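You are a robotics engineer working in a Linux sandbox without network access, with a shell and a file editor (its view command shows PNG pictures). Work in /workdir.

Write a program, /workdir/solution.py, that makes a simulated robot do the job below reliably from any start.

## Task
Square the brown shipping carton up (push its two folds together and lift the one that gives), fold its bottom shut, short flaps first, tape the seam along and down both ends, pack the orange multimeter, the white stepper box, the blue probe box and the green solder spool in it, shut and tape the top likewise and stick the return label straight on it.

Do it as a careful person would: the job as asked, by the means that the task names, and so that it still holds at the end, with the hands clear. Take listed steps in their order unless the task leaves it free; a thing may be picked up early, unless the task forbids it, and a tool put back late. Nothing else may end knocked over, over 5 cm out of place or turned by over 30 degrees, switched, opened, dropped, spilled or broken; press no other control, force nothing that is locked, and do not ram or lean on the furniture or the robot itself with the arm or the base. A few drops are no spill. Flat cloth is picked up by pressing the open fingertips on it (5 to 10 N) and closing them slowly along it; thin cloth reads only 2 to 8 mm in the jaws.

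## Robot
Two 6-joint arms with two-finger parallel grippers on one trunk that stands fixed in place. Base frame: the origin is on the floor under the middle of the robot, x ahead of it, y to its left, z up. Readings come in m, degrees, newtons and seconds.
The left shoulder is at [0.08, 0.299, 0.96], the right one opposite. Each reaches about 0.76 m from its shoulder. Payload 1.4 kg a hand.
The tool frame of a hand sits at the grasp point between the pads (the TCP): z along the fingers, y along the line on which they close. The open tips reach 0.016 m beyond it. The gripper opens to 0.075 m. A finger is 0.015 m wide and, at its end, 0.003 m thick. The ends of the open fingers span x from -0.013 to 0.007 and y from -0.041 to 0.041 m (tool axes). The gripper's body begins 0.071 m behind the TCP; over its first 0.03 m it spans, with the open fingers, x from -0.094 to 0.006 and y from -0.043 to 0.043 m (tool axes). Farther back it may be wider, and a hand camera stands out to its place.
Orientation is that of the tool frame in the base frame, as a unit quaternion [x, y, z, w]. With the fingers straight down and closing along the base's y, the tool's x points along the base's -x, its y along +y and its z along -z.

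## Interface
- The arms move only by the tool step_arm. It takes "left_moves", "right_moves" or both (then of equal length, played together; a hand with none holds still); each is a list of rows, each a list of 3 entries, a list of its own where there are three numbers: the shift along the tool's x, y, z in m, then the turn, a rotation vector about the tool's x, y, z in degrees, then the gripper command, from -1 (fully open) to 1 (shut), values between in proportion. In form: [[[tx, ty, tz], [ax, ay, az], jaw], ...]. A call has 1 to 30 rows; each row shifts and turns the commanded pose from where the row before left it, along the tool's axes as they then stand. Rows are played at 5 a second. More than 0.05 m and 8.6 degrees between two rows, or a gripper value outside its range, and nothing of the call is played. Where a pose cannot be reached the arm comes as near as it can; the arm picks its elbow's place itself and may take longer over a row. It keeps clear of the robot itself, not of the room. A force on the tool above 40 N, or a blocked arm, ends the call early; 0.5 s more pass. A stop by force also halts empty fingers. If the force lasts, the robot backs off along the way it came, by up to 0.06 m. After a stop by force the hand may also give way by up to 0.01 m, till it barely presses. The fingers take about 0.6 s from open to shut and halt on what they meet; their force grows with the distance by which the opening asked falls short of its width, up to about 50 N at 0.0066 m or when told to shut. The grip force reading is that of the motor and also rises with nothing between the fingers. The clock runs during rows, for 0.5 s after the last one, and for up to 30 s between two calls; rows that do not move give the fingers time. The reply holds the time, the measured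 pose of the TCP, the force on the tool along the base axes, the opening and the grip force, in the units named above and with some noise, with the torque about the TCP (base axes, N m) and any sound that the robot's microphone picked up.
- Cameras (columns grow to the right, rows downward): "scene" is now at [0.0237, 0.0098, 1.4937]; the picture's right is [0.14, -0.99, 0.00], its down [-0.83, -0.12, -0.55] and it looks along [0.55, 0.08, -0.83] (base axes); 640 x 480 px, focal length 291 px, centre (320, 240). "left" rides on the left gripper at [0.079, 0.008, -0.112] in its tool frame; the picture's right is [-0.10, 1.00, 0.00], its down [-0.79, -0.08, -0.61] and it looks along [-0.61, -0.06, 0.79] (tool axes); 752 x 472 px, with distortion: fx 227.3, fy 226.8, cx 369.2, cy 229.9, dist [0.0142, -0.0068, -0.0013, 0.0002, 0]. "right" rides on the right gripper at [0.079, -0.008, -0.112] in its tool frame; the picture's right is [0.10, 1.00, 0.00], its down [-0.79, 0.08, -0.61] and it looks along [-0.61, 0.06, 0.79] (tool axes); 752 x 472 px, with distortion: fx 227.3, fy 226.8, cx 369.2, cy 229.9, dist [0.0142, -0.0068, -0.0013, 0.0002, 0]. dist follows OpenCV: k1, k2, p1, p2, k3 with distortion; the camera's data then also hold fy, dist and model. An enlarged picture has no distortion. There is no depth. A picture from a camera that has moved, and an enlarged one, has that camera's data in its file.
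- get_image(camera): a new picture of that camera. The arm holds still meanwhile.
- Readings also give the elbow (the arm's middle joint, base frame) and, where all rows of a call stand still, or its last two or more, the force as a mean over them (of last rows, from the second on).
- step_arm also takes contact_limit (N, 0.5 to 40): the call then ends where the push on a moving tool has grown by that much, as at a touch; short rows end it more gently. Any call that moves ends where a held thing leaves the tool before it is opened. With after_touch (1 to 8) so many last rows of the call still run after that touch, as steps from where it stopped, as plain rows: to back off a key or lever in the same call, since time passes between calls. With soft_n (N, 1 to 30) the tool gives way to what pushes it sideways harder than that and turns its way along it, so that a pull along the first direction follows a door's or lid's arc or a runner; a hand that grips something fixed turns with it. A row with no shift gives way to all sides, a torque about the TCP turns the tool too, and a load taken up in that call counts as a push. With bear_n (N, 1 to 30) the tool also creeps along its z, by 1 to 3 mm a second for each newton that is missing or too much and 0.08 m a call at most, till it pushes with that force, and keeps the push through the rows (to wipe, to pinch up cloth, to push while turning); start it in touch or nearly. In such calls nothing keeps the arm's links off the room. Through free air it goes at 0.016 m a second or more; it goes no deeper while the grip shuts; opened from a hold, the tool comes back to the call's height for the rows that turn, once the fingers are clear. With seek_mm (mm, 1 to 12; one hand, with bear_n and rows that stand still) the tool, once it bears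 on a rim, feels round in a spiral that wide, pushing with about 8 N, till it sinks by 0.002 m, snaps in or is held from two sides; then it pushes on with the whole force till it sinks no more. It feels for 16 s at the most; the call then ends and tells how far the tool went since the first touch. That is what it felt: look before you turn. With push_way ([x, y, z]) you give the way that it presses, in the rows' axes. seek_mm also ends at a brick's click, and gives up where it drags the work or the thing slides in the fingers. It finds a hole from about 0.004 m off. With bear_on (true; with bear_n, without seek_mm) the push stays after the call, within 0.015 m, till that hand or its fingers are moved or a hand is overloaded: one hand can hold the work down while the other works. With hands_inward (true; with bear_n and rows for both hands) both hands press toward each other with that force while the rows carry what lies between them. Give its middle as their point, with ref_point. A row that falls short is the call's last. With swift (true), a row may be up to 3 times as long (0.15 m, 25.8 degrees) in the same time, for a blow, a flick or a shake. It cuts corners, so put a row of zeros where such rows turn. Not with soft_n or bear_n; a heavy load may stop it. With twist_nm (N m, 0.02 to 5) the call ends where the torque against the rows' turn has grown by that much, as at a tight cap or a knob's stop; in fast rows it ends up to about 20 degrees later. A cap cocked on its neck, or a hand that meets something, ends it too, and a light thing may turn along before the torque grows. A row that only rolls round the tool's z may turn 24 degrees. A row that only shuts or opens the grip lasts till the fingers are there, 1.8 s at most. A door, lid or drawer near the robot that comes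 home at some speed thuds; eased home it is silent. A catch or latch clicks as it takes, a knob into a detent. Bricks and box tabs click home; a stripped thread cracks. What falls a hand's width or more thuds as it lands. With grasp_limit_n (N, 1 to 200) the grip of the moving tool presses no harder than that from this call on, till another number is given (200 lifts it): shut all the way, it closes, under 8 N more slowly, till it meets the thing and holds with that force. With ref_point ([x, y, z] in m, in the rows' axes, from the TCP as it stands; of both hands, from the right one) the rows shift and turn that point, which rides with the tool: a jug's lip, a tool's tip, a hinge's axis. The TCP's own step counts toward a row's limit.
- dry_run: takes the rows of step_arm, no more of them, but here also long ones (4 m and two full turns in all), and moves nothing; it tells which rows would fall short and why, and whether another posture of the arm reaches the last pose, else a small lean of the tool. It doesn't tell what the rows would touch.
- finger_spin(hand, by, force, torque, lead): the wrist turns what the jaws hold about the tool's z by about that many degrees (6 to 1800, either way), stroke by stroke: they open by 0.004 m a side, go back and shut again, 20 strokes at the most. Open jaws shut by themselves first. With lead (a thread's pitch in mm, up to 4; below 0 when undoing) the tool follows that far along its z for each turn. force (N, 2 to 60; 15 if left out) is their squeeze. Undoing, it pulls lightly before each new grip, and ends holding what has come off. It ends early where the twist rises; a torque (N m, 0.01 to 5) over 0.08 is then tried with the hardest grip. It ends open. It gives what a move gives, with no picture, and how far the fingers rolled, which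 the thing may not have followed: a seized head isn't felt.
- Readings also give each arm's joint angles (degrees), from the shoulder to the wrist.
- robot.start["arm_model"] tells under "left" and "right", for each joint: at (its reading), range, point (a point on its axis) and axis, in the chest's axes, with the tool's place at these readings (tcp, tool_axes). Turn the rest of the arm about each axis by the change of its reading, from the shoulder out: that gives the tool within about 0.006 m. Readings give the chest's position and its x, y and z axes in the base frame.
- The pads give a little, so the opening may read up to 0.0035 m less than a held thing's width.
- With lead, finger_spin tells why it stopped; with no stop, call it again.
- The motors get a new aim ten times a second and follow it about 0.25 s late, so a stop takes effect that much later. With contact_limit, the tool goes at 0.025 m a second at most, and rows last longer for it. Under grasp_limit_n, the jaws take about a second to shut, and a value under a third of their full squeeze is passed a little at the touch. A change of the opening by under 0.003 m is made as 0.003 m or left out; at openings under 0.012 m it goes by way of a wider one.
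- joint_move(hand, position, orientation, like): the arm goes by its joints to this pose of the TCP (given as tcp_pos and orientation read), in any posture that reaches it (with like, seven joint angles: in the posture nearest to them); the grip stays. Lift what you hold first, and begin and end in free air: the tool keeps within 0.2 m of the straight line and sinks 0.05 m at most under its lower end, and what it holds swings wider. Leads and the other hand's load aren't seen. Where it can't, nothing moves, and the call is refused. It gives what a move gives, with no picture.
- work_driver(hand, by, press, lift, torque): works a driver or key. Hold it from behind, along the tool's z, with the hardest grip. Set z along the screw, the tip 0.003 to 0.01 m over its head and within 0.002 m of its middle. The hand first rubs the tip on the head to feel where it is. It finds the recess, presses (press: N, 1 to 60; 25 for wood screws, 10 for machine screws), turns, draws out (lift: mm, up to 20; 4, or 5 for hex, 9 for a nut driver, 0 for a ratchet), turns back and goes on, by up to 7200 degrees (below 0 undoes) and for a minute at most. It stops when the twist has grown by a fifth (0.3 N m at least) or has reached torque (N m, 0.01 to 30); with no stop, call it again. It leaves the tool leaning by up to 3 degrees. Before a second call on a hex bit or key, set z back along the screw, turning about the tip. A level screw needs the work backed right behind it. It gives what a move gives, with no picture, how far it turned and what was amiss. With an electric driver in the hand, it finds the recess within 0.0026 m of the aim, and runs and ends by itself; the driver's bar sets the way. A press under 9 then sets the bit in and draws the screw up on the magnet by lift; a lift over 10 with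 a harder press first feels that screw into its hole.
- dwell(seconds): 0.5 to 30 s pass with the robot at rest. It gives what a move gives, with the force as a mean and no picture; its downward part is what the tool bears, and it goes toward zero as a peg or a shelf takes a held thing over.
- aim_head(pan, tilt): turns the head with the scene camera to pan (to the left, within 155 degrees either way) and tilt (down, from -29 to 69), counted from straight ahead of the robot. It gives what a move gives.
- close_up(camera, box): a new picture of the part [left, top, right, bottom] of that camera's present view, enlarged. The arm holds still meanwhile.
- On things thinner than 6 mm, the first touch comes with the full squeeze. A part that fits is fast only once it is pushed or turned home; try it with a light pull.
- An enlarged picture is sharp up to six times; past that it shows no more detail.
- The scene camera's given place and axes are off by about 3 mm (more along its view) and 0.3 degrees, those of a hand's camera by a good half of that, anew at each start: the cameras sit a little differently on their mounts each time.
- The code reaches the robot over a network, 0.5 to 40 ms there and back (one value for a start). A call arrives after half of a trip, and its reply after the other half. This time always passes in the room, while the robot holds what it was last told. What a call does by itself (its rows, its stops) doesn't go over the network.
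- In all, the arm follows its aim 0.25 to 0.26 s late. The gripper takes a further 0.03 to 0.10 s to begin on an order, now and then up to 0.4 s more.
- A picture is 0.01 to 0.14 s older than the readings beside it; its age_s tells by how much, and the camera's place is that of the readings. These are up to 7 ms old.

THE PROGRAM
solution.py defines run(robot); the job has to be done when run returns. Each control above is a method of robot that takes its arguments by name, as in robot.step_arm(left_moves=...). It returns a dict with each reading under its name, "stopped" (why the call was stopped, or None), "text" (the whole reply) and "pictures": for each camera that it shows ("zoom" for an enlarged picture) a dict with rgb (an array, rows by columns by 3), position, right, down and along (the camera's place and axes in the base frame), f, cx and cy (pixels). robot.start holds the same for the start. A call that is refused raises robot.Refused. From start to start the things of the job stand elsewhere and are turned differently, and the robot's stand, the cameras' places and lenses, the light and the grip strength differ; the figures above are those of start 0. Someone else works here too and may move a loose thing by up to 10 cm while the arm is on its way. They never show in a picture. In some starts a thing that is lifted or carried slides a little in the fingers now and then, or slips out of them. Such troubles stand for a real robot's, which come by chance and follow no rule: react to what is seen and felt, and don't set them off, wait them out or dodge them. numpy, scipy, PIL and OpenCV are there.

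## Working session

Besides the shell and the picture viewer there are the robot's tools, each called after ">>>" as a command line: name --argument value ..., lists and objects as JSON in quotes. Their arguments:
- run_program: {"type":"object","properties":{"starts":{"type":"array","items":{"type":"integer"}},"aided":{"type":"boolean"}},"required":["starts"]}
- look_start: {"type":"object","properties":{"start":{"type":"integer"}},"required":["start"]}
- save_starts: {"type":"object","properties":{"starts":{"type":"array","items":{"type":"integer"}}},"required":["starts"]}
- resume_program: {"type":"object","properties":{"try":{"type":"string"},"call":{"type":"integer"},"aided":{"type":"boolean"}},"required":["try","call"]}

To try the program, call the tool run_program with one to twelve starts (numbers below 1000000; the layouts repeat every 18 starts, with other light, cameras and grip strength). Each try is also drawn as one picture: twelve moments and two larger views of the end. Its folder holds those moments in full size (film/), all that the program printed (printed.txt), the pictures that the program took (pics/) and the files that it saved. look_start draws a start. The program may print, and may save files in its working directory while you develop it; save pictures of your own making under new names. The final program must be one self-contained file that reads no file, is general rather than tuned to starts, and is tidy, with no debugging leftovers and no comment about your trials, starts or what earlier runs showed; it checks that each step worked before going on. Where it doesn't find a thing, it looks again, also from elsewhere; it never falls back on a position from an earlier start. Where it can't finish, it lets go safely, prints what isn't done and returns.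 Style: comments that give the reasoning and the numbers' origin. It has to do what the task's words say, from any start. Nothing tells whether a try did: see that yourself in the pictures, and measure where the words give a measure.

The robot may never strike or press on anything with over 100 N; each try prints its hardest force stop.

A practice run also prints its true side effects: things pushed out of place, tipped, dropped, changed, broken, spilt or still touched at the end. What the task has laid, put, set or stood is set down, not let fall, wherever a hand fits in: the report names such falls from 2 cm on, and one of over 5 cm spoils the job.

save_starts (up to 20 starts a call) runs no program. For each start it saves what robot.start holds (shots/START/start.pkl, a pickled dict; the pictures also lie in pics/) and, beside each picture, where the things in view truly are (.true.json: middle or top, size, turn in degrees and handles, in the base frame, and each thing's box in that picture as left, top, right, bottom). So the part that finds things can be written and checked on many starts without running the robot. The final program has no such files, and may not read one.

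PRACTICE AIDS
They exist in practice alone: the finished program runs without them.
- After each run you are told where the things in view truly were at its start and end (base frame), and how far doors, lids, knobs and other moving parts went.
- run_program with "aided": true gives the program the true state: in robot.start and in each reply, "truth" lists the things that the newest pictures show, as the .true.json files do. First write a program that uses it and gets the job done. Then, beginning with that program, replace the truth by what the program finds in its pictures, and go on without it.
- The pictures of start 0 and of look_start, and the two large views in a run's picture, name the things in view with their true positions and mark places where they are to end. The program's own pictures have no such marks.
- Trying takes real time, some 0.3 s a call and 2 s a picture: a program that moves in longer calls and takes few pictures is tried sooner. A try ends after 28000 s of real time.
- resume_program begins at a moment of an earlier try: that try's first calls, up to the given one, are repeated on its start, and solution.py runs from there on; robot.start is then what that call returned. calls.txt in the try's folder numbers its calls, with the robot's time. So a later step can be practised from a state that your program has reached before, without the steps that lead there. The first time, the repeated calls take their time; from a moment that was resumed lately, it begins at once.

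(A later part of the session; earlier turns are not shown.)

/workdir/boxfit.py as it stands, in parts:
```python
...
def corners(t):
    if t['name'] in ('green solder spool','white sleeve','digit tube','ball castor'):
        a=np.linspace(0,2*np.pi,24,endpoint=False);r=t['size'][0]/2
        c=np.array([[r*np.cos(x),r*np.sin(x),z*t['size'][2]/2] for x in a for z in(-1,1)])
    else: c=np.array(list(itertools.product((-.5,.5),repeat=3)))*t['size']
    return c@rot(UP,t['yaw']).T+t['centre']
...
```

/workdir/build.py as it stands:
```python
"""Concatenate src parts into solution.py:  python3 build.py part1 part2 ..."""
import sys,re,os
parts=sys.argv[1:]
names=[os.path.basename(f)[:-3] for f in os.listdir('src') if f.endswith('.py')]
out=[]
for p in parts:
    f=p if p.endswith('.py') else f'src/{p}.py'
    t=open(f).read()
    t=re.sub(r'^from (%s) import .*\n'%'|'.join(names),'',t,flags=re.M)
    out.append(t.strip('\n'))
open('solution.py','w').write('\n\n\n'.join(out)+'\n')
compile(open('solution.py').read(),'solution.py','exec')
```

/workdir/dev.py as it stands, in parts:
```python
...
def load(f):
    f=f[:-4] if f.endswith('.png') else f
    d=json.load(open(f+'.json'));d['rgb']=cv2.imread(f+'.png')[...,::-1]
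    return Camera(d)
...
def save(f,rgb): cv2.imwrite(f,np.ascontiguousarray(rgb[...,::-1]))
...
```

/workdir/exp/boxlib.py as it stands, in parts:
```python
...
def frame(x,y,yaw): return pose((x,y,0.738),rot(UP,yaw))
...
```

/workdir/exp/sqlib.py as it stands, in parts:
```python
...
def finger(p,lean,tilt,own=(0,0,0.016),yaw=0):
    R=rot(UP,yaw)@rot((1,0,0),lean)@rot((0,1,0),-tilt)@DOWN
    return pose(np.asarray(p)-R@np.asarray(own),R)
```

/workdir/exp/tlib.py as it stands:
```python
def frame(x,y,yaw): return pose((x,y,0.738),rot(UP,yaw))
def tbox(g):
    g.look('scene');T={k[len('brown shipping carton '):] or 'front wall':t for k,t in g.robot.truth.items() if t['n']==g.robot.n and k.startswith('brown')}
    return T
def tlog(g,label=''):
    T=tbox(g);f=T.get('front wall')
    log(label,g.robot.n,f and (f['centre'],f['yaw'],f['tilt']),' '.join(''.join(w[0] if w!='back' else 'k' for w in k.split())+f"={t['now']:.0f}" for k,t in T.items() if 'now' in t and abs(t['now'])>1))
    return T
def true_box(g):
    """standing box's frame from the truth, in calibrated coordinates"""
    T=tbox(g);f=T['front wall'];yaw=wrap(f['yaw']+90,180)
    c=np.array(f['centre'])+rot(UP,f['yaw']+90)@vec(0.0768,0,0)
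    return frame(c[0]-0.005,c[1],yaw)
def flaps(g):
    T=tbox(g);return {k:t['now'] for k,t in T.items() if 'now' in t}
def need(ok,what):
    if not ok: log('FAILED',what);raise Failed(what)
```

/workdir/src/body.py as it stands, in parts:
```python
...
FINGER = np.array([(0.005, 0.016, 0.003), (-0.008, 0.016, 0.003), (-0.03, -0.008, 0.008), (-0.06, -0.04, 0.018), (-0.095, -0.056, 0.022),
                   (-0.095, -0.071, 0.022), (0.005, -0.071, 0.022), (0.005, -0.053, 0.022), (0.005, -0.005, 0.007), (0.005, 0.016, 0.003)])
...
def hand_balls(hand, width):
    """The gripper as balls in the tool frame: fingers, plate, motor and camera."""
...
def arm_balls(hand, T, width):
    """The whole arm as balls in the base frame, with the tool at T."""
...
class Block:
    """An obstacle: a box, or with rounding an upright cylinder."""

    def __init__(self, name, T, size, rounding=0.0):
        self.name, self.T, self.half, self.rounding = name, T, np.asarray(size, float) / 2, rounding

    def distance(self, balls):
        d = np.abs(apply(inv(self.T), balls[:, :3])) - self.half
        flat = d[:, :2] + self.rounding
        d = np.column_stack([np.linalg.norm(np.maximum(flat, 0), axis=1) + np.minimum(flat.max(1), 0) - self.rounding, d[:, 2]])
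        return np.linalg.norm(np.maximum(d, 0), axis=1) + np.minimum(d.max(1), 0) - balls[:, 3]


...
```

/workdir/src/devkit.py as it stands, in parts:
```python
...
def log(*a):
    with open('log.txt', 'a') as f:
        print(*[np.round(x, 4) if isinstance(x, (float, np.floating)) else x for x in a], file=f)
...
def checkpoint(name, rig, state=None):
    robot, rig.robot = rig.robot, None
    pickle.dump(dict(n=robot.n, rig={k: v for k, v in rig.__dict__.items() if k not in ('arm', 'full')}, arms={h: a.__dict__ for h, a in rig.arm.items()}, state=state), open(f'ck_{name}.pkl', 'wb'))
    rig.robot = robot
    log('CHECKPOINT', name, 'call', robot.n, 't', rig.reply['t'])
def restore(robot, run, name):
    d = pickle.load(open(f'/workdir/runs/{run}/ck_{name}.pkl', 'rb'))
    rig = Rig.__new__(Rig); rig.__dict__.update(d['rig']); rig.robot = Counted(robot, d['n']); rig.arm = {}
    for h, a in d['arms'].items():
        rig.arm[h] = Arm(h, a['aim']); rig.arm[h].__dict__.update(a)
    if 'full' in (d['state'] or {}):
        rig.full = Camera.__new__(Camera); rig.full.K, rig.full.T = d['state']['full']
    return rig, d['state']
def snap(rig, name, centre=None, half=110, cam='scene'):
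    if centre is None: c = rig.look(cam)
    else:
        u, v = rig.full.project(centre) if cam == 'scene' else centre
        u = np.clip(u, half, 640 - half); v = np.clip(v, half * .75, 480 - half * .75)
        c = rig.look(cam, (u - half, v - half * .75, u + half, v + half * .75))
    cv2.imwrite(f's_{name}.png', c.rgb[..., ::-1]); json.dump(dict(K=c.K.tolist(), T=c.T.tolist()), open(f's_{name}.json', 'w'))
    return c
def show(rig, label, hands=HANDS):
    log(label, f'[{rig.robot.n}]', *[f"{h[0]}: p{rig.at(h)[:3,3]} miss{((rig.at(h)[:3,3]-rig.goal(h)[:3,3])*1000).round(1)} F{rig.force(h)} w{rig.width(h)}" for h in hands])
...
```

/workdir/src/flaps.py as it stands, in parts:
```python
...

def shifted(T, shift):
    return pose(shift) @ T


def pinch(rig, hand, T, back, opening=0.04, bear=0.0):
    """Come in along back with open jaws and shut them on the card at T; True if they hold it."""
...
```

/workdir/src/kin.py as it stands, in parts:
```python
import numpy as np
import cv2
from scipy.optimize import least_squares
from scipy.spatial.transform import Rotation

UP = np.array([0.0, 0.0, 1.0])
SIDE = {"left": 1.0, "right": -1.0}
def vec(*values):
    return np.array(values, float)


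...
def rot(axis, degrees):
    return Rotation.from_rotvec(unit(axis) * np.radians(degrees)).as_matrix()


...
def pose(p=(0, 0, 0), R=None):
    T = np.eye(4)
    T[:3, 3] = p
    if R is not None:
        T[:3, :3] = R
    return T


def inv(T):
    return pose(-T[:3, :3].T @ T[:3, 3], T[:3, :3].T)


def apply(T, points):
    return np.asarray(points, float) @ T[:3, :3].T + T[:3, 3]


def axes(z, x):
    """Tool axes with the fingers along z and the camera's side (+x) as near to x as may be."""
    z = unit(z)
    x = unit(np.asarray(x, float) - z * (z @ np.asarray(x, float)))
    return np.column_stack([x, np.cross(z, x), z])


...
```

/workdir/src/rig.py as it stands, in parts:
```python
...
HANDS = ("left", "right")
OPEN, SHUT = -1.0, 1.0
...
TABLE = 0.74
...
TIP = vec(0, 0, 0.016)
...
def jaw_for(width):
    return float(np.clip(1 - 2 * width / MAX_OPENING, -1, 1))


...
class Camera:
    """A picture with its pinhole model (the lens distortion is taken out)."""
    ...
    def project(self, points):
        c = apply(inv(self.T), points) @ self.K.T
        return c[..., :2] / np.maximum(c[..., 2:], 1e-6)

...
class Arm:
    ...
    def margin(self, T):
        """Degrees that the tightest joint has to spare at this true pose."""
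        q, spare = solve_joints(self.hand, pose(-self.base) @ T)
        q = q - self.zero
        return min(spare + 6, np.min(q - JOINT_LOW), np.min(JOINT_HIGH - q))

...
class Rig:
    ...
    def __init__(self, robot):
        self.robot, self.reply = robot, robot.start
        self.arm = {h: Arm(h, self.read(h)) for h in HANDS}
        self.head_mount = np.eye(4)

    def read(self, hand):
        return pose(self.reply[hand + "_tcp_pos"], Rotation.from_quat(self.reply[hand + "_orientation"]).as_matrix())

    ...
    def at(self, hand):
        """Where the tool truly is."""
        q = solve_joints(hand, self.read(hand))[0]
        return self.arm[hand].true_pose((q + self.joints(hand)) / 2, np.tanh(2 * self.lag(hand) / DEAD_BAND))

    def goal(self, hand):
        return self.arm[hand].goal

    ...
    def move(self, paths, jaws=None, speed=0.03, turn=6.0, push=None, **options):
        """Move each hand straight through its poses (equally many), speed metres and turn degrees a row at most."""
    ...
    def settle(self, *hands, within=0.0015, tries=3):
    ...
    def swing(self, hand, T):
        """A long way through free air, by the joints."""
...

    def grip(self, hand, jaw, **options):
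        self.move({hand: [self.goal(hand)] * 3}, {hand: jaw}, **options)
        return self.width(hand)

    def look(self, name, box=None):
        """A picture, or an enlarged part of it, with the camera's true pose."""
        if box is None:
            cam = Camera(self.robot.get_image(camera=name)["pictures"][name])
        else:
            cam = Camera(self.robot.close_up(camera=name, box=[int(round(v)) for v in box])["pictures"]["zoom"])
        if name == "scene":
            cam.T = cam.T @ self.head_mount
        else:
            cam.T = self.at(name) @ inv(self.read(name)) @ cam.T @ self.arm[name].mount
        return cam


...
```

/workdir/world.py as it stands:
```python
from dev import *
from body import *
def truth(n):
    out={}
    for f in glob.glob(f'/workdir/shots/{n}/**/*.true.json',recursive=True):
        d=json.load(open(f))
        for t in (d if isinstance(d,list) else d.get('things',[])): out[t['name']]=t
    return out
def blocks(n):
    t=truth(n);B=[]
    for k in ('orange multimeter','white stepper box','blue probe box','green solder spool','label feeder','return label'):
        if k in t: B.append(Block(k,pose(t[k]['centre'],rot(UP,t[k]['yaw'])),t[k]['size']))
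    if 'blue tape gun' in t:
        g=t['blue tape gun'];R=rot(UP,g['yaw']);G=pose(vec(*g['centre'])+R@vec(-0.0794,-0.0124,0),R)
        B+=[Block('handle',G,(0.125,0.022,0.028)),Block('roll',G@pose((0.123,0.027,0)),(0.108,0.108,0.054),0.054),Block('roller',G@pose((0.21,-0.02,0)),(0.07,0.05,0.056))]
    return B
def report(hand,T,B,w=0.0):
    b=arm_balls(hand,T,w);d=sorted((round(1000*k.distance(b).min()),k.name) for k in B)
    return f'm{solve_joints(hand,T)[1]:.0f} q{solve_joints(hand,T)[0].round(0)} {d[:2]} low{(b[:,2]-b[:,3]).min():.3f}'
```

```bash
cd /workdir && cp -r src src_old1 && python3 - <<'E'
import re
s=open('src/rig.py').read()
s=s.replace("self.head_mount = np.eye(4)\n","self.head_mount, self.offset = np.eye(4), np.zeros(3)\n",1)
s=s.replace("cam.T = cam.T @ self.head_mount\n","cam.T = pose(self.offset) @ cam.T @ self.head_mount\n")
s=s.replace('''    def grip(self, hand''','''    def shift_frame(self, shift):
        """Count all places from now on as this much farther along the base's axes."""
        self.offset = self.offset + shift
        for arm in self.arm.values():
            arm.base, arm.goal = arm.base + shift, pose(shift) @ arm.goal

    def grip(self, hand''')
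open('src/rig.py','w').write(s)
s=open('src/kin.py').read()
s=s.replace("import numpy as np\nimport cv2\n","from dataclasses import dataclass, replace\nfrom itertools import product\n\nimport cv2\nimport numpy as np\n").replace("from scipy.optimize import least_squares\n","")
s=s.replace("UP = np.array([0.0, 0.0, 1.0])","AHEAD, LEFT, UP = np.eye(3)")
s=s.replace("def axes(z, x):",'''def shifted(T, shift):
    return pose(shift) @ T


def axes(z, x):''')
open('src/kin.py','w').write(s)
s=open('src/body.py').read()
s=s.replace('''    def distance(self, balls):''','''    def corners(self):
        turn = np.radians(np.arange(0, 360, 15) + 7.5) if self.rounding else np.radians((45, 135, 225, 315))
        round_ = np.column_stack([np.cos(turn), np.sin(turn)])
        flat = np.sign(round_) * (self.half[:2] - self.rounding) + self.rounding * round_
        return apply(self.T, [(x, y, z) for x, y in flat for z in (-self.half[2], self.half[2])])

    def distance(self, balls):''').replace('"""An obstacle: a box, or with rounding an upright cylinder."""','"""A box, its upright edges rounded if need be (as far as to a cylinder)."""')
open('src/body.py','w').write(s)
s=open('src/devkit.py').read()
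s=s.replace("    return rig, d['state']","""    if not hasattr(rig, 'offset'):
        rig.offset = np.zeros(3); rig.shift_frame(vec(0.005, 0, 0.002)); rig.grey = vec(68, 76, 83)
    rig.overview = rig.full
    return rig, d['state']""")
open('src/devkit.py','w').write(s)
E
cat > src/carton.py <<'E'
from body import *

# The carton, measured to the middle of its card: half length, half width, wall height, flap length, card thickness.
HALF_L, HALF_W, WALL, FLAP, CARD = 0.1115, 0.0768, 0.091, 0.076, 0.0035
# The short flaps hinge one card lower than the long ones.
SHORT_DROP = 0.004
# Each wall and its flap are named by where they stand; this is the way out of the carton there.
OUT = {"far": AHEAD, "near": -AHEAD, "left": LEFT, "right": -LEFT}


@dataclass
class Carton:
    """The carton as a tube that may shear. Its frame T lies in the middle of the rim that is being worked on, with y
    along the seam and z out of that end: upwards, or towards the robot while it lies on its near wall."""
    x: float
    y: float
    yaw: float
    skew: float = 0.0  # degrees from square; below 0 the far wall stands to the right of the near one
    lying: bool = False
    under: float = 0.0  # the flaps of the other end; a flap is at 0 in line with its wall and at 90 when shut
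    far: float = 0.0
    near: float = 0.0
    left: float = 0.0
    right: float = 0.0

    @property
    def T(self):
        if self.lying:
            height = CARD / 2 + HALF_W * np.cos(np.radians(self.skew))
            return pose((self.x, self.y, TABLE + height), rot(UP, self.yaw) @ rot(LEFT, -90)) @ pose(WALL / 2 * UP)
        return pose((self.x, self.y, TABLE + WALL + (CARD / 2 if self.under else FLAP)), rot(UP, self.yaw))

    def way(self, x=0.0, y=0.0, z=0.0):
        return self.T[:3, :3] @ vec(x, y, z)

    def flap(self, name, angle=0.0):
        """A frame in the middle of the hinge with z along the flap, in the carton's own axes where the flap is upright."""
        shear, out = rot(UP, self.skew), OUT[name]
        hinge = pose(HALF_W * shear @ out) if out[0] else pose(HALF_L * out - SHORT_DROP * UP, shear)
        return self.T @ hinge @ pose(R=rot(np.cross(out, UP), angle))

    def on_flap(self, name, angle, r, off=0.0, along=0.0):
        """The point r from the hinge, off the flap's middle plane outwards, and along the hinge from its middle."""
        return apply(self.flap(name, angle), r * UP + off * OUT[name] + along * np.abs(np.cross(UP, OUT[name])))

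    def blocks(self):
        blocks = []
        for name, out in OUT.items():
            flat = vec(CARD, 2 * HALF_L, 0) if out[0] else vec(2 * HALF_W, CARD, 0)
            drop, slot = (0.0, -CARD * LEFT) if out[0] else (SHORT_DROP, -2 * CARD * AHEAD)
            lower_hinge = self.flap(name) @ pose((2 * drop - WALL) * UP, rot(np.cross(out, UP), 180 - self.under))
            blocks += [Block(name + " wall", self.flap(name) @ pose((drop - WALL / 2) * UP), flat + (WALL - 2 * drop) * UP),
                       Block(name + " flap", self.flap(name, getattr(self, name)) @ pose(FLAP / 2 * UP), flat + slot + FLAP * UP),
                       Block(name + " lower flap", lower_hinge @ pose(FLAP / 2 * UP), flat + slot + FLAP * UP)]
        return blocks


def leaning(frame, tip, toward_y, toward_x=0.0, roll=0.0, own=TIP):
    """A hand over tip (a base-frame point) with its jaws along the frame's x and its camera towards y, then rolled and leant."""
    R = frame[:3, :3] @ rot(LEFT, toward_x) @ rot(AHEAD, -toward_y) @ axes(-UP, LEFT) @ rot(UP, roll)
    return pose(np.asarray(tip, float) - R @ own, R)
E
cat > src/sight.py <<'E'
from carton import *


def silhouette(cam, blocks):
    mask = np.zeros(cam.rgb.shape[:2], np.uint8)
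    for block in blocks:
        cv2.fillConvexPoly(mask, cv2.convexHull(np.round(16 * cam.project(block.corners())).astype(np.int32)), 1, cv2.LINE_8, 4)
    return mask


def in_view(rig, cam):
    """The pixels that no arm hides."""
    mask = np.ones(cam.rgb.shape[:2], np.uint8)
    for hand in HANDS:
        T, width = rig.at(hand), rig.width(hand)
        balls = arm_balls(hand, T, width)
        depth = apply(inv(cam.T), balls[:, :3])[:, 2]
        for centre, radius in zip(cam.project(balls[depth > 0.1, :3]), (cam.K[0, 0] * (balls[:, 3] + 0.012) / depth)[depth > 0.1]):
            cv2.circle(mask, tuple(np.round(centre).astype(int).tolist()), int(radius), 0, -1)
        fingers = apply(T, [(x, side * (width / 2 + thick), z) for x, z, thick in FINGER for side in (1, -1)])
        cv2.fillConvexPoly(mask, cv2.convexHull(np.round(cam.project(fingers)).astype(np.int32)), 0)
    return mask


def look_at(rig, point, half):
    """An enlarged head-camera picture that reaches about half metres above and below the point."""
    cam = rig.overview
    height, width = cam.rgb.shape[:2]
    reach = min(height / 2, cam.K[0, 0] * half / apply(inv(cam.T), point)[2]) * vec(width / height, 1)
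    centre = np.clip(cam.project(point), reach, vec(width, height) - reach)
    return rig.look("scene", np.r_[centre - reach, centre + reach])


def balanced(rig, cam):
    """The picture smoothed, and scaled so that the bare table is (1, 1, 1)."""
    return cv2.GaussianBlur(cam.rgb.astype(np.float32), (0, 0), 1.2) / rig.grey.astype(np.float32)


def card_pixels(colour):
    # Red less blue is 0.17 or more of a card pixel's sum; the table's is 0 and the white poster's under 0.08.
    return colour[..., 0] - colour[..., 2] > 0.125 * colour.sum(-1) + 0.01


def fit(cam, seen, known, guess, steps, blurs=(16, 8, 4, 2)):
    """Change the guess's fields (by about their steps at a time) until its silhouette covers the seen pixels.
    Gives the result and the share of its outline, where in view, that lies on theirs."""
    size = (seen.shape[1] // 2, seen.shape[0] // 2)

    def soft(mask, blur):
        return cv2.GaussianBlur(cv2.resize((mask * known).astype(np.float32), size, interpolation=cv2.INTER_AREA), (0, 0), blur / 2).ravel()

    def model(x):
        return replace(guess, **{name: getattr(guess, name) + step * value for (name, step), value in zip(steps.items(), x)})

    x = np.zeros(len(steps))
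    for blur in blurs:
        target = soft(seen, blur)
        for _ in range(6):
            drawn = soft(silhouette(cam, model(x).blocks()), blur)
            slope = np.array([soft(silhouette(cam, model(x + e).blocks()), blur) - drawn for e in np.eye(len(x))])
            normal = slope @ slope.T
            change = np.linalg.solve(normal + (0.002 * normal.max() + 1e-6) * np.eye(len(x)), slope @ (target - drawn))
            x += np.clip(change, -blur, blur)
            if np.abs(change).max() < 0.03 * blur:
                break
    return model(x), agreement(silhouette(cam, model(x).blocks()), seen, known)


def agreement(drawn, seen, known, band=5):
    """The share of the pixels just inside a drawn outline that are seen, less that of the pixels just outside."""
    depth = cv2.distanceTransform(drawn, cv2.DIST_L2, 3) - cv2.distanceTransform(1 - drawn, cv2.DIST_L2, 3)
    inside, outside = [seen[(np.abs(depth - side * band) < band / 2) & (known > 0)] for side in (1, -1)]
    return float(inside.mean() - outside.mean()) if min(len(inside), len(outside)) > 50 else 0.0


def see_carton(rig, guess, *loose):
    """The carton's place, and the named other fields, from a fresh picture."""
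    cam = look_at(rig, guess.T[:3, 3] - guess.way(z=WALL / 2), 0.19)
    steps = dict(x=0.002, y=0.002, yaw=1.0) | dict.fromkeys(loose, 2.0)
    return fit(cam, card_pixels(balanced(rig, cam)), in_view(rig, cam), guess, steps)
E
cat > t12.py <<'E'
from world import *
from sight import *
import time
class G: grey=vec(68,76,83)
def draw(c,seen,known,m):
    im=c.rgb.copy();im[seen]=(im[seen]*0.7+(0,60,0)).astype(np.uint8);im[known==0]//=3
    cv2.drawContours(im,cv2.findContours(silhouette(c,m.blocks()),cv2.RETR_LIST,cv2.CHAIN_APPROX_NONE)[0],-1,(255,0,0),1);return im
if __name__=='__main__':
  out=[]
  for f,g0,loose in (('runs/053_start0/s_174',Carton(0.42,0.02,0),('skew',)),('runs/032_start0/s_z',Carton(0.45,0.0,8),('skew',)),(sorted(glob.glob('runs/041_start0/s_*.png'))[2],Carton(0.45,0.0,12,0,left=95,right=95,far=30,near=30),('far',))):
    c=snap(f);c.T=pose((0.005,0,0.002))@c.T;seen=card_pixels(balanced(G,c));known=np.ones(seen.shape,np.uint8)
    t=time.time();m,a=fit(c,seen,known,g0,dict(x=0.002,y=0.002,yaw=1.0)|dict.fromkeys(loose,2.0));print(m,a,time.time()-t)
    out.append(draw(c,seen,known,m))
  save('pics/m.png',cv2.resize(np.hstack(out),None,fx=0.8,fy=0.8,interpolation=cv2.INTER_AREA))
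E
python3 t12.py; tail -8 runs/041_start0/log.txt | cut -c1-150 | head -3; grep -n "free\|released" runs/041_start0/log.txt runs/032_start0/log.txt
```

```text
Carton(x=np.float64(0.4391730911108335), y=np.float64(0.001831870801902953), yaw=np.float64(-1.9454317807130461), skew=np.float64(15.703086204711727), lying=False, under=0.0, far=0.0, near=0.0, left=0.0, right=0.0) 0.5563976056726843 0.16826176643371582
Carton(x=np.float64(0.4443049838164309), y=np.float64(0.035176190512324054), yaw=np.float64(1.5504673970591067), skew=np.float64(-4.272896011824406), lying=False, under=0.0, far=0.0, near=0.0, left=0.0, right=0.0) 0.5865526246064999 0.12467503547668457
Carton(x=np.float64(0.4770311964622888), y=np.float64(0.02975172014028226), yaw=np.float64(22.097664062701305), skew=0, lying=False, under=0.0, far=np.float64(57.9732323525038), near=30, left=95, right=95) 0.6082430695377776 0.15867280960083008
 312 ([0.392, -0.004, 0.861], -69.0, 90) fbf=44 rbf=97 lbf=95 kbf=59 lw=89 kw=91 ktf=2
78 [313] l: p[0.4599 0.128  0.9085] miss[-1.1  0.2 -4.7] F[-0.8  2.6 10. ] w0.0027
 314 ([0.393, -0.004, 0.861], -69.0, 90) fbf=44 rbf=97 lbf=95 kbf=77 lw=89 kw=91 ktf=3
runs/041_start0/log.txt:16:released 302 ([0.397, -0.002, 0.862], -68.0, 90) fbf=44 rbf=97 lbf=95 kbf=1 rw=87 lw=87 kw=93 ktf=3
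runs/041_start0/log.txt:28:released 320 ([0.399, -0.001, 0.861], -68.0, 90) fbf=44 rbf=97 lbf=95 kbf=37 rw=88 lw=88 kw=92 ktf=2
runs/032_start0/log.txt:12:free 156 ([0.359, 0.038, 0.861], -90.0, 90) rw=82 lw=82 kw=98
```

View /workdir/pics/m.png

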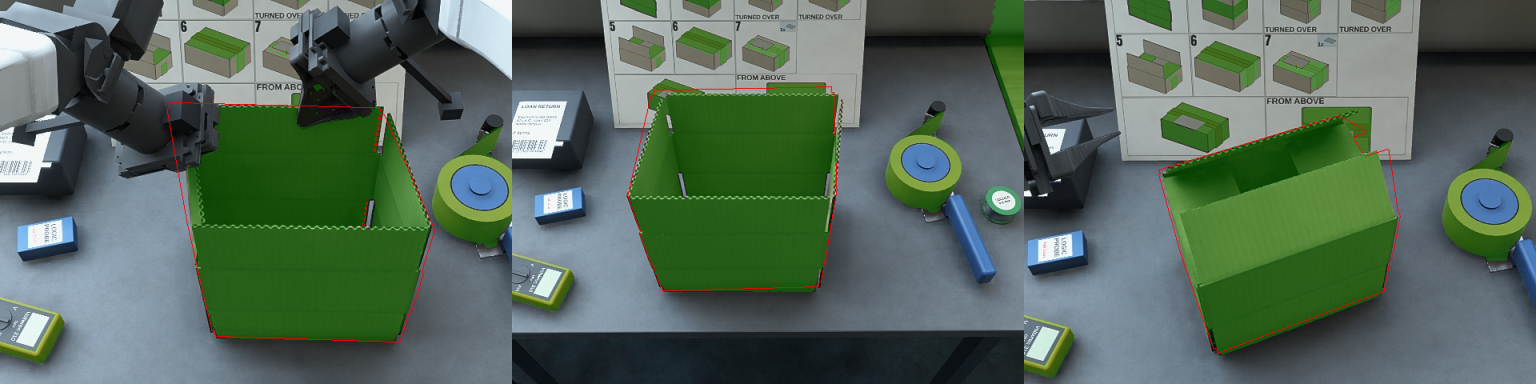

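```bash
cd /workdir && ls runs/008_start0/pics | grep scene.png | head -5; python3 - <<'E'
s=open('src/sight.py').read()
s=s.replace('''def see_carton(rig, guess, *loose):''','''def carried_over(mask, source, cam):
    """A mask of one head-camera picture as it lies in another (the head stands still)."""
    H = cam.K @ cam.T[:3, :3].T @ source.T[:3, :3] @ np.linalg.inv(source.K)
    return cv2.warpPerspective(mask.astype(np.float32), H, cam.rgb.shape[1::-1]) > 0.3


def grown(mask, pixels):
    return cv2.dilate(mask.astype(np.uint8), cv2.getStructuringElement(cv2.MORPH_ELLIPSE, (2 * pixels + 1,) * 2)) > 0


def note_clutter(rig, carton):
    """Card-coloured things other than the carton (the poster's drawings, the tape roll) are left out of later fits."""
    cam = rig.overview
    rig.clutter = grown(card_pixels(balanced(rig, cam)) & ~grown(silhouette(cam, carton.blocks()), 4), 1)


def see_carton(rig, guess, *loose):''')
s=s.replace("    return fit(cam, card_pixels(balanced(rig, cam)), in_view(rig, cam), guess, steps)","""    known = in_view(rig, cam) & ~carried_over(rig.clutter, rig.overview, cam)
    return fit(cam, card_pixels(balanced(rig, cam)), known, guess, steps)""")
s=s.replace("        cv2.fillConvexPoly(mask, cv2.convexHull(np.round(cam.project(fingers)).astype(np.int32)), 0)\n    return mask","        cv2.fillConvexPoly(mask, cv2.convexHull(np.round(cam.project(fingers)).astype(np.int32)), 0)\n    return mask > 0").replace("& (known > 0)]","& known]")
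open('src/sight.py','w').write(s)
E
cat > t13.py <<'E'
from t12 import *
f=sorted(glob.glob('runs/008_start0/pics/*_scene.png'));print(f)
st=pickle.load(open('runs/008_start0/ck_cal.pkl','rb'))['state']
G.overview=[c for c in map(load,f) if abs(c.T[1,2])<0.02][0];G.overview.T=pose((0.005,0,0.002))@st['full'][1]
c=G.overview;m,a=fit(c,card_pixels(balanced(G,c)),np.ones((480,640),bool),Carton(0.48,0.06,5,-88,True),dict(x=0.004,y=0.004,yaw=2.0),(8,4,2));print(m,a)
note_clutter(G,m);pickle.dump((c.rgb,c.K,c.T,G.clutter),open('start0/clutter.pkl','wb'))
out=[draw(c,G.clutter,np.ones((480,640),bool),m)]
for f,g0,loose in (('runs/032_start0/s_z',Carton(0.45,0.0,8),('skew',)),(sorted(glob.glob('runs/041_start0/s_*.png'))[2],Carton(0.45,0.0,12,0,left=95,right=95,far=30,near=40),('far','near'))):
    c=snap(f);c.T=pose((0.005,0,0.002))@c.T;seen=card_pixels(balanced(G,c));known=~carried_over(G.clutter,G.overview,c)
    t=time.time();m,a=fit(c,seen,known,g0,dict(x=0.002,y=0.002,yaw=1.0)|dict.fromkeys(loose,2.0));print(m,a,time.time()-t)
    out.append(draw(c,seen,known,m))
save('pics/m.png',cv2.resize(np.hstack(out),None,fx=0.8,fy=0.8,interpolation=cv2.INTER_AREA))
E
python3 t13.py | sed 's/np.float64//g'
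```

```text
000_scene.png
004_scene.png
['runs/008_start0/pics/000_scene.png', 'runs/008_start0/pics/004_scene.png']
Carton(x=(0.4912858003343952), y=(0.05333651348853638), yaw=(0.7220929946345729), skew=-88, lying=True, under=0.0, far=0.0, near=0.0, left=0.0, right=0.0) 0.9832026875699889
Carton(x=(0.44078601005590473), y=(0.03491650494442631), yaw=(-0.8645142622259012), skew=(-3.107616518758325), lying=False, under=0.0, far=0.0, near=0.0, left=0.0, right=0.0) 0.7069857917458887 0.14224815368652344
Carton(x=(0.4751126378728594), y=(0.029211053413155327), yaw=(21.156674181625668), skew=0, lying=False, under=0.0, far=(41.0345752042823), near=(64.2596441739586), left=95, right=95) 0.8620723133812338 0.1398909091949463
```

View /workdir/pics/m.png

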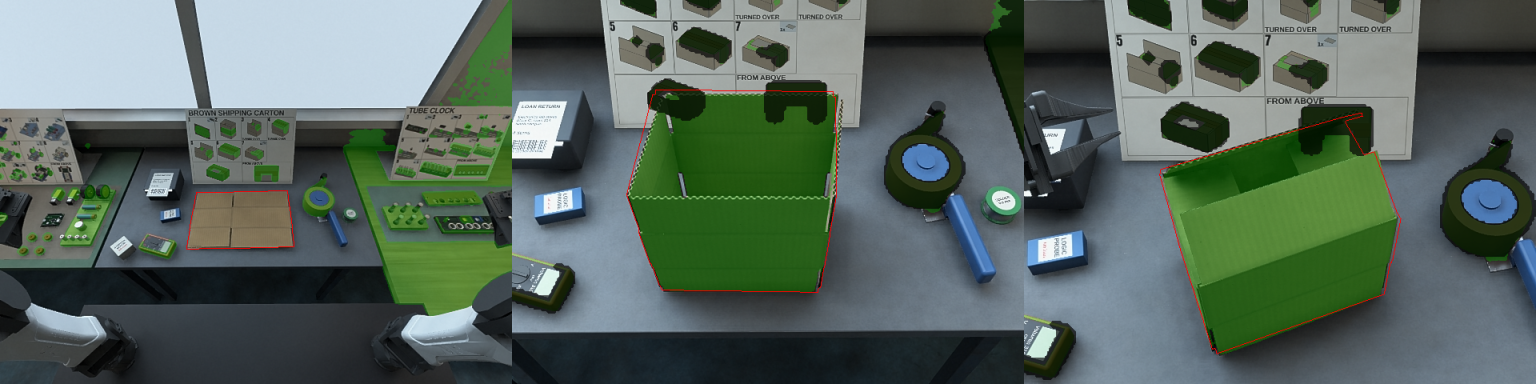

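```bash
cd /workdir && cat > t13.py <<'E'
from t12 import *
o=G.overview=Camera.__new__(Camera);o.rgb,o.K,o.T,G.clutter=pickle.load(open('start0/clutter.pkl','rb'))
if __name__=='__main__':
  out=[]
  for f,g0,loose in (('runs/032_start0/s_z',Carton(0.44,0.030,0.7,-8),('skew',)),):
    c=snap(f);c.T=pose((0.005,0,0.002))@c.T;seen=card_pixels(balanced(G,c));known=~carried_over(G.clutter,G.overview,c)
    print(agreement(silhouette(c,g0.blocks()),seen,known))
    m,a=fit(c,seen,known,g0,dict(x=0.002,y=0.002,yaw=1.0)|dict.fromkeys(loose,2.0),(4,2,2));print(m,a)
    for k in (g0,m): out.append(draw(c,seen,known,k)[90:390,120:440])
  save('pics/m.png',cv2.resize(np.hstack(out),None,fx=2,fy=2,interpolation=cv2.INTER_CUBIC))
E
python3 t13.py | sed 's/np.float64//g'
```

```text
0.7588661045242083
Carton(x=(0.4410623341610176), y=(0.03534238159576936), yaw=(-0.5462653605785783), skew=(-2.8485195436310713), lying=False, under=0.0, far=0.0, near=0.0, left=0.0, right=0.0) 0.6984523915668892
```

View /workdir/pics/m.png

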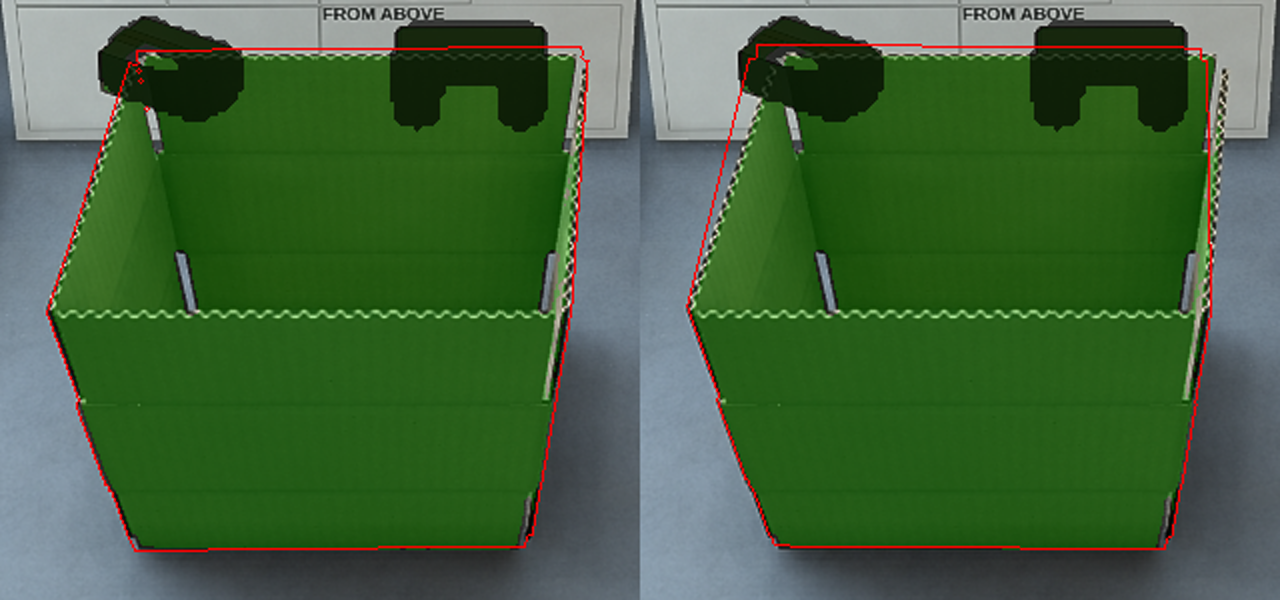

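```bash
cd /workdir && python3 - <<'E'
s=open('src/sight.py').read()
s=s.replace('''    return colour[..., 0] - colour[..., 2] > 0.125 * colour.sum(-1) + 0.01
''','''    return colour[..., 0] - colour[..., 2] > 0.125 * colour.sum(-1) + 0.01


def carton_pixels(colour):
    """The card with its dark cut edges, and with the slots between the flaps filled in."""
    card = card_pixels(colour)
    return ~grown(~grown(card | (grown(card, 6) & (colour.mean(-1) < 0.42)), 7), 7)
''').replace("return fit(cam, card_pixels(","return fit(cam, carton_pixels(")
open('src/sight.py','w').write(s)
s=open('src/carton.py').read()
s=s.replace("drop, slot = (0.0, -CARD * LEFT) if out[0] else (SHORT_DROP, -2 * CARD * AHEAD)","drop = 0.0 if out[0] else SHORT_DROP").replace("flat + slot + FLAP","flat + FLAP")
open('src/carton.py','w').write(s)
E
cat > t14.py <<'E'
from t13 import *
out=[]
for f,g0,loose in (('runs/032_start0/s_z',Carton(0.45,0.0,8),('skew',)),('runs/035_start0/'+sorted(os.path.basename(f) for f in glob.glob('runs/035_start0/s_*.png'))[-1],Carton(0.45,0.0,8,left=70,right=70),('skew',)),(sorted(glob.glob('runs/041_start0/s_*.png'))[2],Carton(0.45,0.0,12,0,left=95,right=95,far=30,near=40),('far','near'))):
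    c=snap(f);c.T=pose((0.005,0,0.002))@c.T;seen=carton_pixels(balanced(G,c));known=~carried_over(G.clutter,G.overview,c)
    m,a=fit(c,seen,known,g0,dict(x=0.002,y=0.002,yaw=1.0)|dict.fromkeys(loose,2.0));print(np.array([m.x,m.y,m.yaw,m.skew,m.far,m.near,a]))
    out.append(draw(c,seen,known,m)[70:460,100:540])
save('pics/m.png',np.hstack(out))
E
python3 t14.py; tail -2 runs/035_start0/log.txt
```

```text
[ 0.4409  0.0335 -0.972  -3.5476  0.      0.      0.7564]
[ 0.4354  0.0261 -0.8659  0.5049  0.      0.      0.6787]
[ 0.4736  0.0293 21.2405  0.     38.9413 65.9314  0.699 ]
 223 ([0.356, 0.025, 0.861], -90.0, 90) rbf=81 kw=93 lbf=77 rw=87 lw=87
CHECKPOINT short call 223 t 210.2
```

View /workdir/pics/m.png

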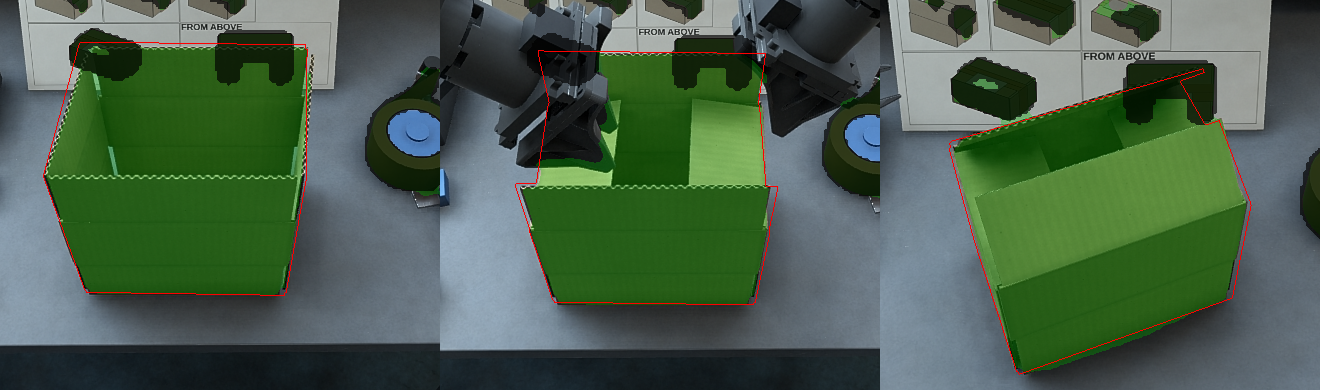

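```bash
cd /workdir && python3 - <<'E'
s=open('src/sight.py').read()
s=s.replace('''    return ~grown(~grown(card | (grown(card, 6) & (colour.mean(-1) < 0.42)), 7), 7)
''','''    grey = colour.mean(-1)
    dark_lines = grey < 0.72 * cv2.morphologyEx(grey, cv2.MORPH_CLOSE, np.ones((11, 11), np.uint8))
    return closed(card | (grown(card, 10) & dark_lines))
''').replace('''def note_clutter''','''def closed(mask, pixels=7):
    square = np.ones((2 * pixels + 1,) * 2, np.uint8)
    return cv2.morphologyEx(mask.astype(np.uint8), cv2.MORPH_CLOSE, square) > 0


def note_clutter''').replace("cv2.LINE_8, 4)\n    return mask","cv2.LINE_8, 4)\n    return closed(mask)").replace("    depth = cv2.distanceTransform(drawn, cv2.DIST_L2, 3) - cv2.distanceTransform(1 - drawn, cv2.DIST_L2, 3)","    depth = cv2.distanceTransform(np.uint8(drawn), cv2.DIST_L2, 3) - cv2.distanceTransform(np.uint8(~drawn), cv2.DIST_L2, 3)")
open('src/sight.py','w').write(s)
s=open('src/carton.py').read()
s=s.replace("drop = 0.0 if out[0] else SHORT_DROP","drop, slots = (0.0, -0.009 * LEFT) if out[0] else (SHORT_DROP, -0.009 * AHEAD)").replace("flat + FLAP","flat + slots + FLAP")
open('src/carton.py','w').write(s)
s=open('t12.py').read().replace("cv2.findContours(silhouette(c,m.blocks()),","cv2.findContours(np.uint8(silhouette(c,m.blocks())),")
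open('t12.py','w').write(s)
E
python3 t14.py
```

```text
[ 0.44    0.0311 -0.6691 -5.9663  0.      0.      0.9156]
[ 0.435   0.0249 -0.4415 -1.2852  0.      0.      0.8045]
[ 0.4754  0.0293 20.5533  0.     39.3119 52.3363  0.8708]
```

View /workdir/pics/m.png

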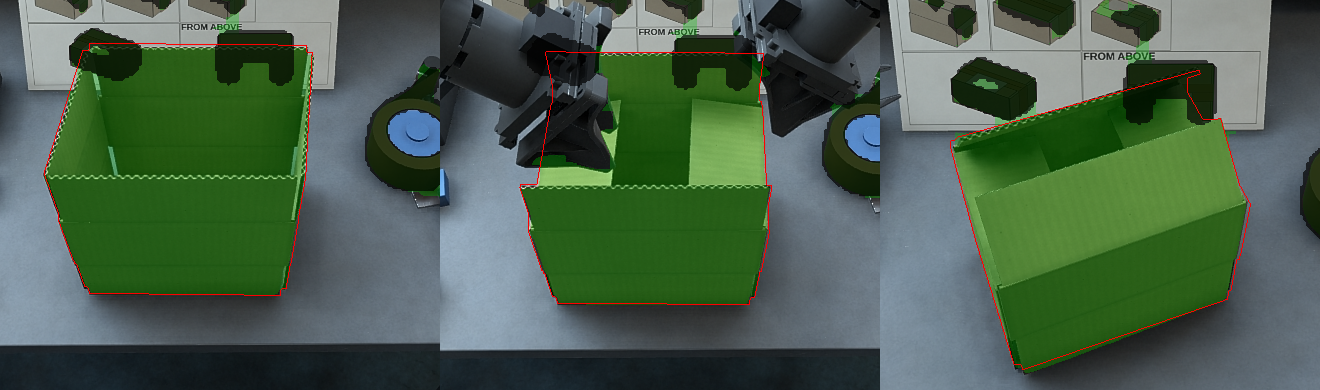

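```bash
cd /workdir && cat > src/flaps.py <<'E'
from sight import *


def other(hand):
    return "left" if hand == "right" else "right"


def pinch(rig, hand, T, back, opening=0.04):
    """Come in along back with open jaws and shut them on the card at T; True if they hold it."""
    rig.arm[hand].push_at = TIP
    rig.swing(hand, shifted(T, back + 0.03 * UP))
    rig.move({hand: shifted(T, back)}, {hand: jaw_for(opening)})
    rig.reach({hand: T}, speed=0.02)
    rig.grip(hand, SHUT)
    return rig.grip(hand, SHUT) > 0.0015


def let_go(rig, hand, back, opening=0.03):
    rig.move({hand: [rig.goal(hand)] * 2}, push={hand: np.zeros(3)})
    rig.grip(hand, jaw_for(opening))
    rig.move({hand: shifted(rig.goal(hand), back)}, speed=0.02)


def crease_force(name, angle):
    """What a fingertip 0.06 m from the hinge has to push with; a crease is stiffest just before it breaks."""
    if name in ("far", "near"):
        return np.interp(angle, (0, 15, 30, 60, 90), (0, 7, 8, 5, 4))
    return 4.2 * min(1, angle / 12)


def push_flap(rig, box, hand, name, finger, angles, forces=None):
    """Take a flap through these angles with a fingertip, while the other hand pushes back as hard."""
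    holder = other(hand)
    forces = [crease_force(name, a) for a in angles] if forces is None else forces
    pushes = np.array([-force * box.flap(name, a)[:3, :3] @ OUT[name] for a, force in zip(angles, forces)])
    bearing = rig.arm[holder].push * UP
    return rig.move({hand: [finger(a) for a in angles], holder: [rig.goal(holder)] * len(angles)}, speed=0.008,
                    push={hand: pushes, holder: bearing - pushes * (1, 1, 0)})
E
cat >> exp/tlib.py <<'E'
def see(g,box,*loose):
    box,a=see_carton(g,box,*loose);log('   seen',np.array([box.x,box.y]),round(box.yaw,1),{k:round(float(getattr(box,k))) for k in loose},round(a,2));tlog(g,'   true');return box
def pic(g,box,half=0.2,dots=False):
    c=look_at(g,box.T[:3,3] if isinstance(box,Carton) else box,half)
    if dots:
        for h in HANDS:
            for p in c.project(apply(g.at(h),hand_balls(h,g.width(h))[:,:3])): cv2.circle(c.rgb,tuple(np.round(p).astype(int).tolist()),1,(255,0,0),-1)
    cv2.imwrite(f's_{g.robot.n}.png',c.rgb[...,::-1]);json.dump(dict(K=c.K.tolist(),T=c.T.tolist()),open(f's_{g.robot.n}.json','w'))
def resume(robot,run,name):
    g,st=restore(robot,run,name)
    if not hasattr(g,'clutter'):
        o=g.overview=Camera.__new__(Camera);o.rgb,o.K,o.T,g.clutter=pickle.load(open('/workdir/start0/clutter.pkl','rb'))
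    return g,st
def keep(g,name,st,box):
    checkpoint(name,g,dict(st,box=box.__dict__))
E
python3 - <<'E'
s=open('/workdir/src/devkit.py').read()
s=s.replace("    rig.overview = rig.full\n","    if 'overview' in d: rig.overview = Camera.__new__(Camera); rig.overview.__dict__.update(d['overview'])\n")
s=s.replace("if k not in ('arm', 'full')}, arms=","if k not in ('arm', 'full', 'overview')}, overview=rig.overview.__dict__, arms=")
open('/workdir/src/devkit.py','w').write(s)
E
cat > exp/e27.py <<'E'
def steps(g,box,h,name,finger,seqs,key):
    log(name,'margins',[round(g.arm[h].margin(finger(s[-1]))) for s in seqs])
    for s in seqs:
        push_flap(g,box,h,name,finger,s);show(g,s[-1],[h]);T=tlog(g)
        if key in T and s[-1]>40 and T[key]['now']<s[-1]-35: pic(g,box,dots=True);need(False,key)
def corner(box,a,lean=62,y=0.082,r=0.035):
    return leaning(box.flap('far',a),box.on_flap('far',a,r,0,y),lean)
def short(g,box,h,key):
    s=SIDE[h]
    f=lambda a,off=0.006:leaning(box.T,box.on_flap(h,a,np.interp(a,(0,45,90),(0.056,0.066,0.06)),off,0.055),s*32,-20,90-90*s)
    g.swing(h,shifted(f(0,0.035),0.05*UP));g.reach({h:f(0,0.025)},{h:SHUT});g.move({h:f(0,0.008)},speed=0.008)
    steps(g,box,h,h,f,((0,7,15,22,30),(45,60),(75,90,105,122)),key)
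    push_flap(g,box,h,h,f,(100,75,55),(2,0,0));g.move({h:shifted(g.goal(h),box.way(0,0.03*s,0.07))})
    return replace(box,**{h:62})
def carry(g,h,box,to,lift=0.008):
    own=inv(box.T)@g.goal(h);g.move({h:[g.goal(h)]*2},push={h:vec(0,0,0)})
    g.move({h:[shifted(box.T@own,lift*UP),shifted(to.T@own,lift*UP),to.T@own]},speed=0.008,turn=3);g.settle(h);return to
def shut_flaps(g,box,st,end):
    box=see(g,box,'skew')
    need(pinch(g,'right',leaning(box.T,box.on_flap('far',0,0.048,0,-0.035),-50,0,180),0.06*UP),'far pinch')
    box=see(g,box,'skew');pic(g,box,0.12,True)
    box=short(g,box,'left',f'left {end} flap')
    box=see(g,box,'skew')
    need(pinch(g,'left',corner(box,0),box.way(0,0.05,0.03)),'corner');let_go(g,'right',0.07*UP)
    box=carry(g,'left',box,replace(box,x=0.43,y=-0.04,yaw=10))
    box=see(g,box,'skew')
    box=short(g,box,'right',f'right {end} flap')
    keep(g,'short',st,box)
    bridge(g,box,st,end)
def bridge(g,box,st,end):
    box=see(g,box,'skew')
    B=lambda z:leaning(box.T,apply(box.T,(-0.027,0.056,z)),-40,own=vec(-0.008,0,0.016))
    log('bridge margin',g.arm['right'].margin(B(0)),g.arm['right'].margin(B(0.1)))
    g.arm['right'].push_at=vec(-0.05,0,-0.02)
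    g.swing('right',B(0.12));g.reach({'right':B(0.05)})
    g.move({'right':[B(-0.008)]*3},speed=0.008,push={'right':-6*UP});show(g,'bridged');tlog(g);pic(g,box,0.13,True)
    g.move({'left':[corner(box,0)]*2},push={'left':-5*UP})
    for seq in ((8,15,22,30),(40,50)):
        g.move({'left':[corner(box,a) for a in seq]},speed=0.008,turn=4);show(g,seq[-1]);tlog(g)
    pic(g,box,0.13)
    g.move({'right':[B(0.02),shifted(B(0.13),box.way(-0.015))]},speed=0.012,push={'right':vec(0,0,0)});tlog(g,'trapped');pic(g,box,0.13)
    keep(g,'trapped',st,replace(box,far=50,left=88,right=88))
def trial(robot):
    g,st=resume(robot,'032_start0','up')
    shut_flaps(g,Carton(0.43,0.03,0),st,'bottom')
E
cat > b.sh <<'E'
#!/bin/bash
cd /workdir; python3 build.py kin rig calib body carton sight flaps devkit exp/tlib.py "$@"
E
chmod +x b.sh; ./b.sh exp/e27.py
```

```text
(no output)
```

>>> resume_program --try "032_start0" --call 158 --aided true

```text
start 0: the program ran to its end; ended at 219 s after 66 calls; force stops 0; side effects: pc carton back bottom is still touched; picture: runs/054_start0/film.png
truly, at the start (base frame, m): brown shipping carton middle [0.487, 0.125, 0.742], turned -90.0 degrees; orange multimeter middle [0.372, 0.333, 0.755], turned 164.0 degrees; brown shipping carton inside top [0.447, 0.125, 0.818], turned -90.0 degrees; white stepper box middle [0.362, 0.445, 0.759], turned -40.0 degrees; blue probe box middle [0.495, 0.316, 0.752], turned -167.0 degrees; green solder spool middle [0.492, -0.36, 0.754], turned -75.0 degrees; return label middle [0.597, 0.36, 0.815], turned -90.0 degrees; brown shipping carton back bottom flap middle [0.403, -0.025, 0.751], turned to 0.0 degrees (shut 90.0, open 0.0); brown shipping carton left bottom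 flap middle [0.407, 0.16, 0.748], turned to 0.0 degrees (shut 90.0, open 0.0); brown shipping carton front bottom flap middle [0.403, 0.125, 0.742], turned to 0.0 degrees (shut 90.0, open 0.0); brown shipping carton back wall middle [0.487, -0.025, 0.751], turned to 178.0 degrees (shut 90.0, open 0.0); brown shipping carton left wall middle [0.487, 0.16, 0.748], turned to 2.0 degrees (shut 90.0, open 0.0); brown shipping carton left top flap middle [0.567, 0.16, 0.748], turned to 0.0 degrees (shut 90.0, open 0.0); brown shipping carton back top flap middle [0.571, -0.025, 0.751], turned to 0.0 degrees (shut 90.0, open 0.0); white sleeve middle [0.399, 0.586, 0.762], turned 90.0 degrees; label feeder middle [0.623, 0.36, 0.777], turned -90.0 degrees
truly, at the end (base frame, m): brown shipping carton middle [0.353, -0.056, 0.861], turned -79.0 degrees; orange multimeter middle [0.372, 0.333, 0.755], turned 164.0 degrees; brown shipping carton inside top [0.428, -0.042, 0.901], turned -79.0 degrees; white stepper box middle [0.362, 0.445, 0.759], turned -40.0 degrees; blue probe box middle [0.495, 0.316, 0.752], turned -167.0 degrees; green solder spool middle [0.492, -0.36, 0.754], turned -75.0 degrees; return label middle [0.597, 0.36, 0.815], turned -90.0 degrees; brown shipping carton left bottom flap middle [0.414, 0.028, 0.907], turned to 84.9 degrees (shut 90.0, open 0.0); brown shipping carton left wall middle [0.409, 0.065, 0.861], turned to 87.4 degrees (shut 90.0, open 0.0); brown shipping carton back bottom flap middle [0.476, -0.039, 0.932], turned to 49.9 degrees (shut 90.0, open 0.0); brown shipping carton front bottom flap middle [0.352, -0.056, 0.945], turned to -1.4 degrees (shut 90.0, open 0.0); brown shipping carton back wall middle [0.505, -0.034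, 0.861], turned to 92.6 degrees (shut 90.0, open 0.0); brown shipping carton left top flap middle [0.409, 0.065, 0.782], turned to 0.0 degrees (shut 90.0, open 0.0); brown shipping carton right bottom flap middle [0.444, -0.117, 0.904], turned to 88.7 degrees (shut 90.0, open 0.0); brown shipping carton back top flap middle [0.504, -0.034, 0.778], turned to 1.1 degrees (shut 90.0, open 0.0); brown shipping carton front top flap middle [0.353, -0.056, 0.778], turned to 0.3 degrees (shut 90.0, open 0.0)
truly, parts that move: brown shipping carton back bottom flap turns from 90 (shut) to 0 (open) degrees: 0 at the start, -0.2 to 49.9 on the way, 49.9 at the end; brown shipping carton left bottom flap turns from 90 (shut) to 0 (open) degrees: 0 at the start, 0 to 132.5 on the way, 84.9 at the end; brown shipping carton front bottom flap turns from 90 (shut) to 0 (open) degrees: 0 at the start, -2.6 to 0.3 on the way, -1.4 at the end; brown shipping carton back wall turns from 90 (shut) to 0 (open) degrees: 178 at the start, 92.5 to 178 on the way, 92.6 at the end; brown shipping carton left wall turns from 90 (shut) to 0 (open) degrees: 2 at the start, 2 to 87.5 on the way, 87.4 at the end; brown shipping carton left top flap turns from 90 (shut) to 0 (open) degrees: 0 at the start, 0 to 0 on the way, 0 at the end; brown shipping carton back top flap turns from 90 (shut) to 0 (open) degrees: 0 at the start, 0 to 1.1 on the way, 1.1 at the end; brown shipping carton right bottom flap turns from 90 (shut) to 0 (open) degrees: -0 at the start, -0 to 130.9 on the way, 88.7 at the end
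```

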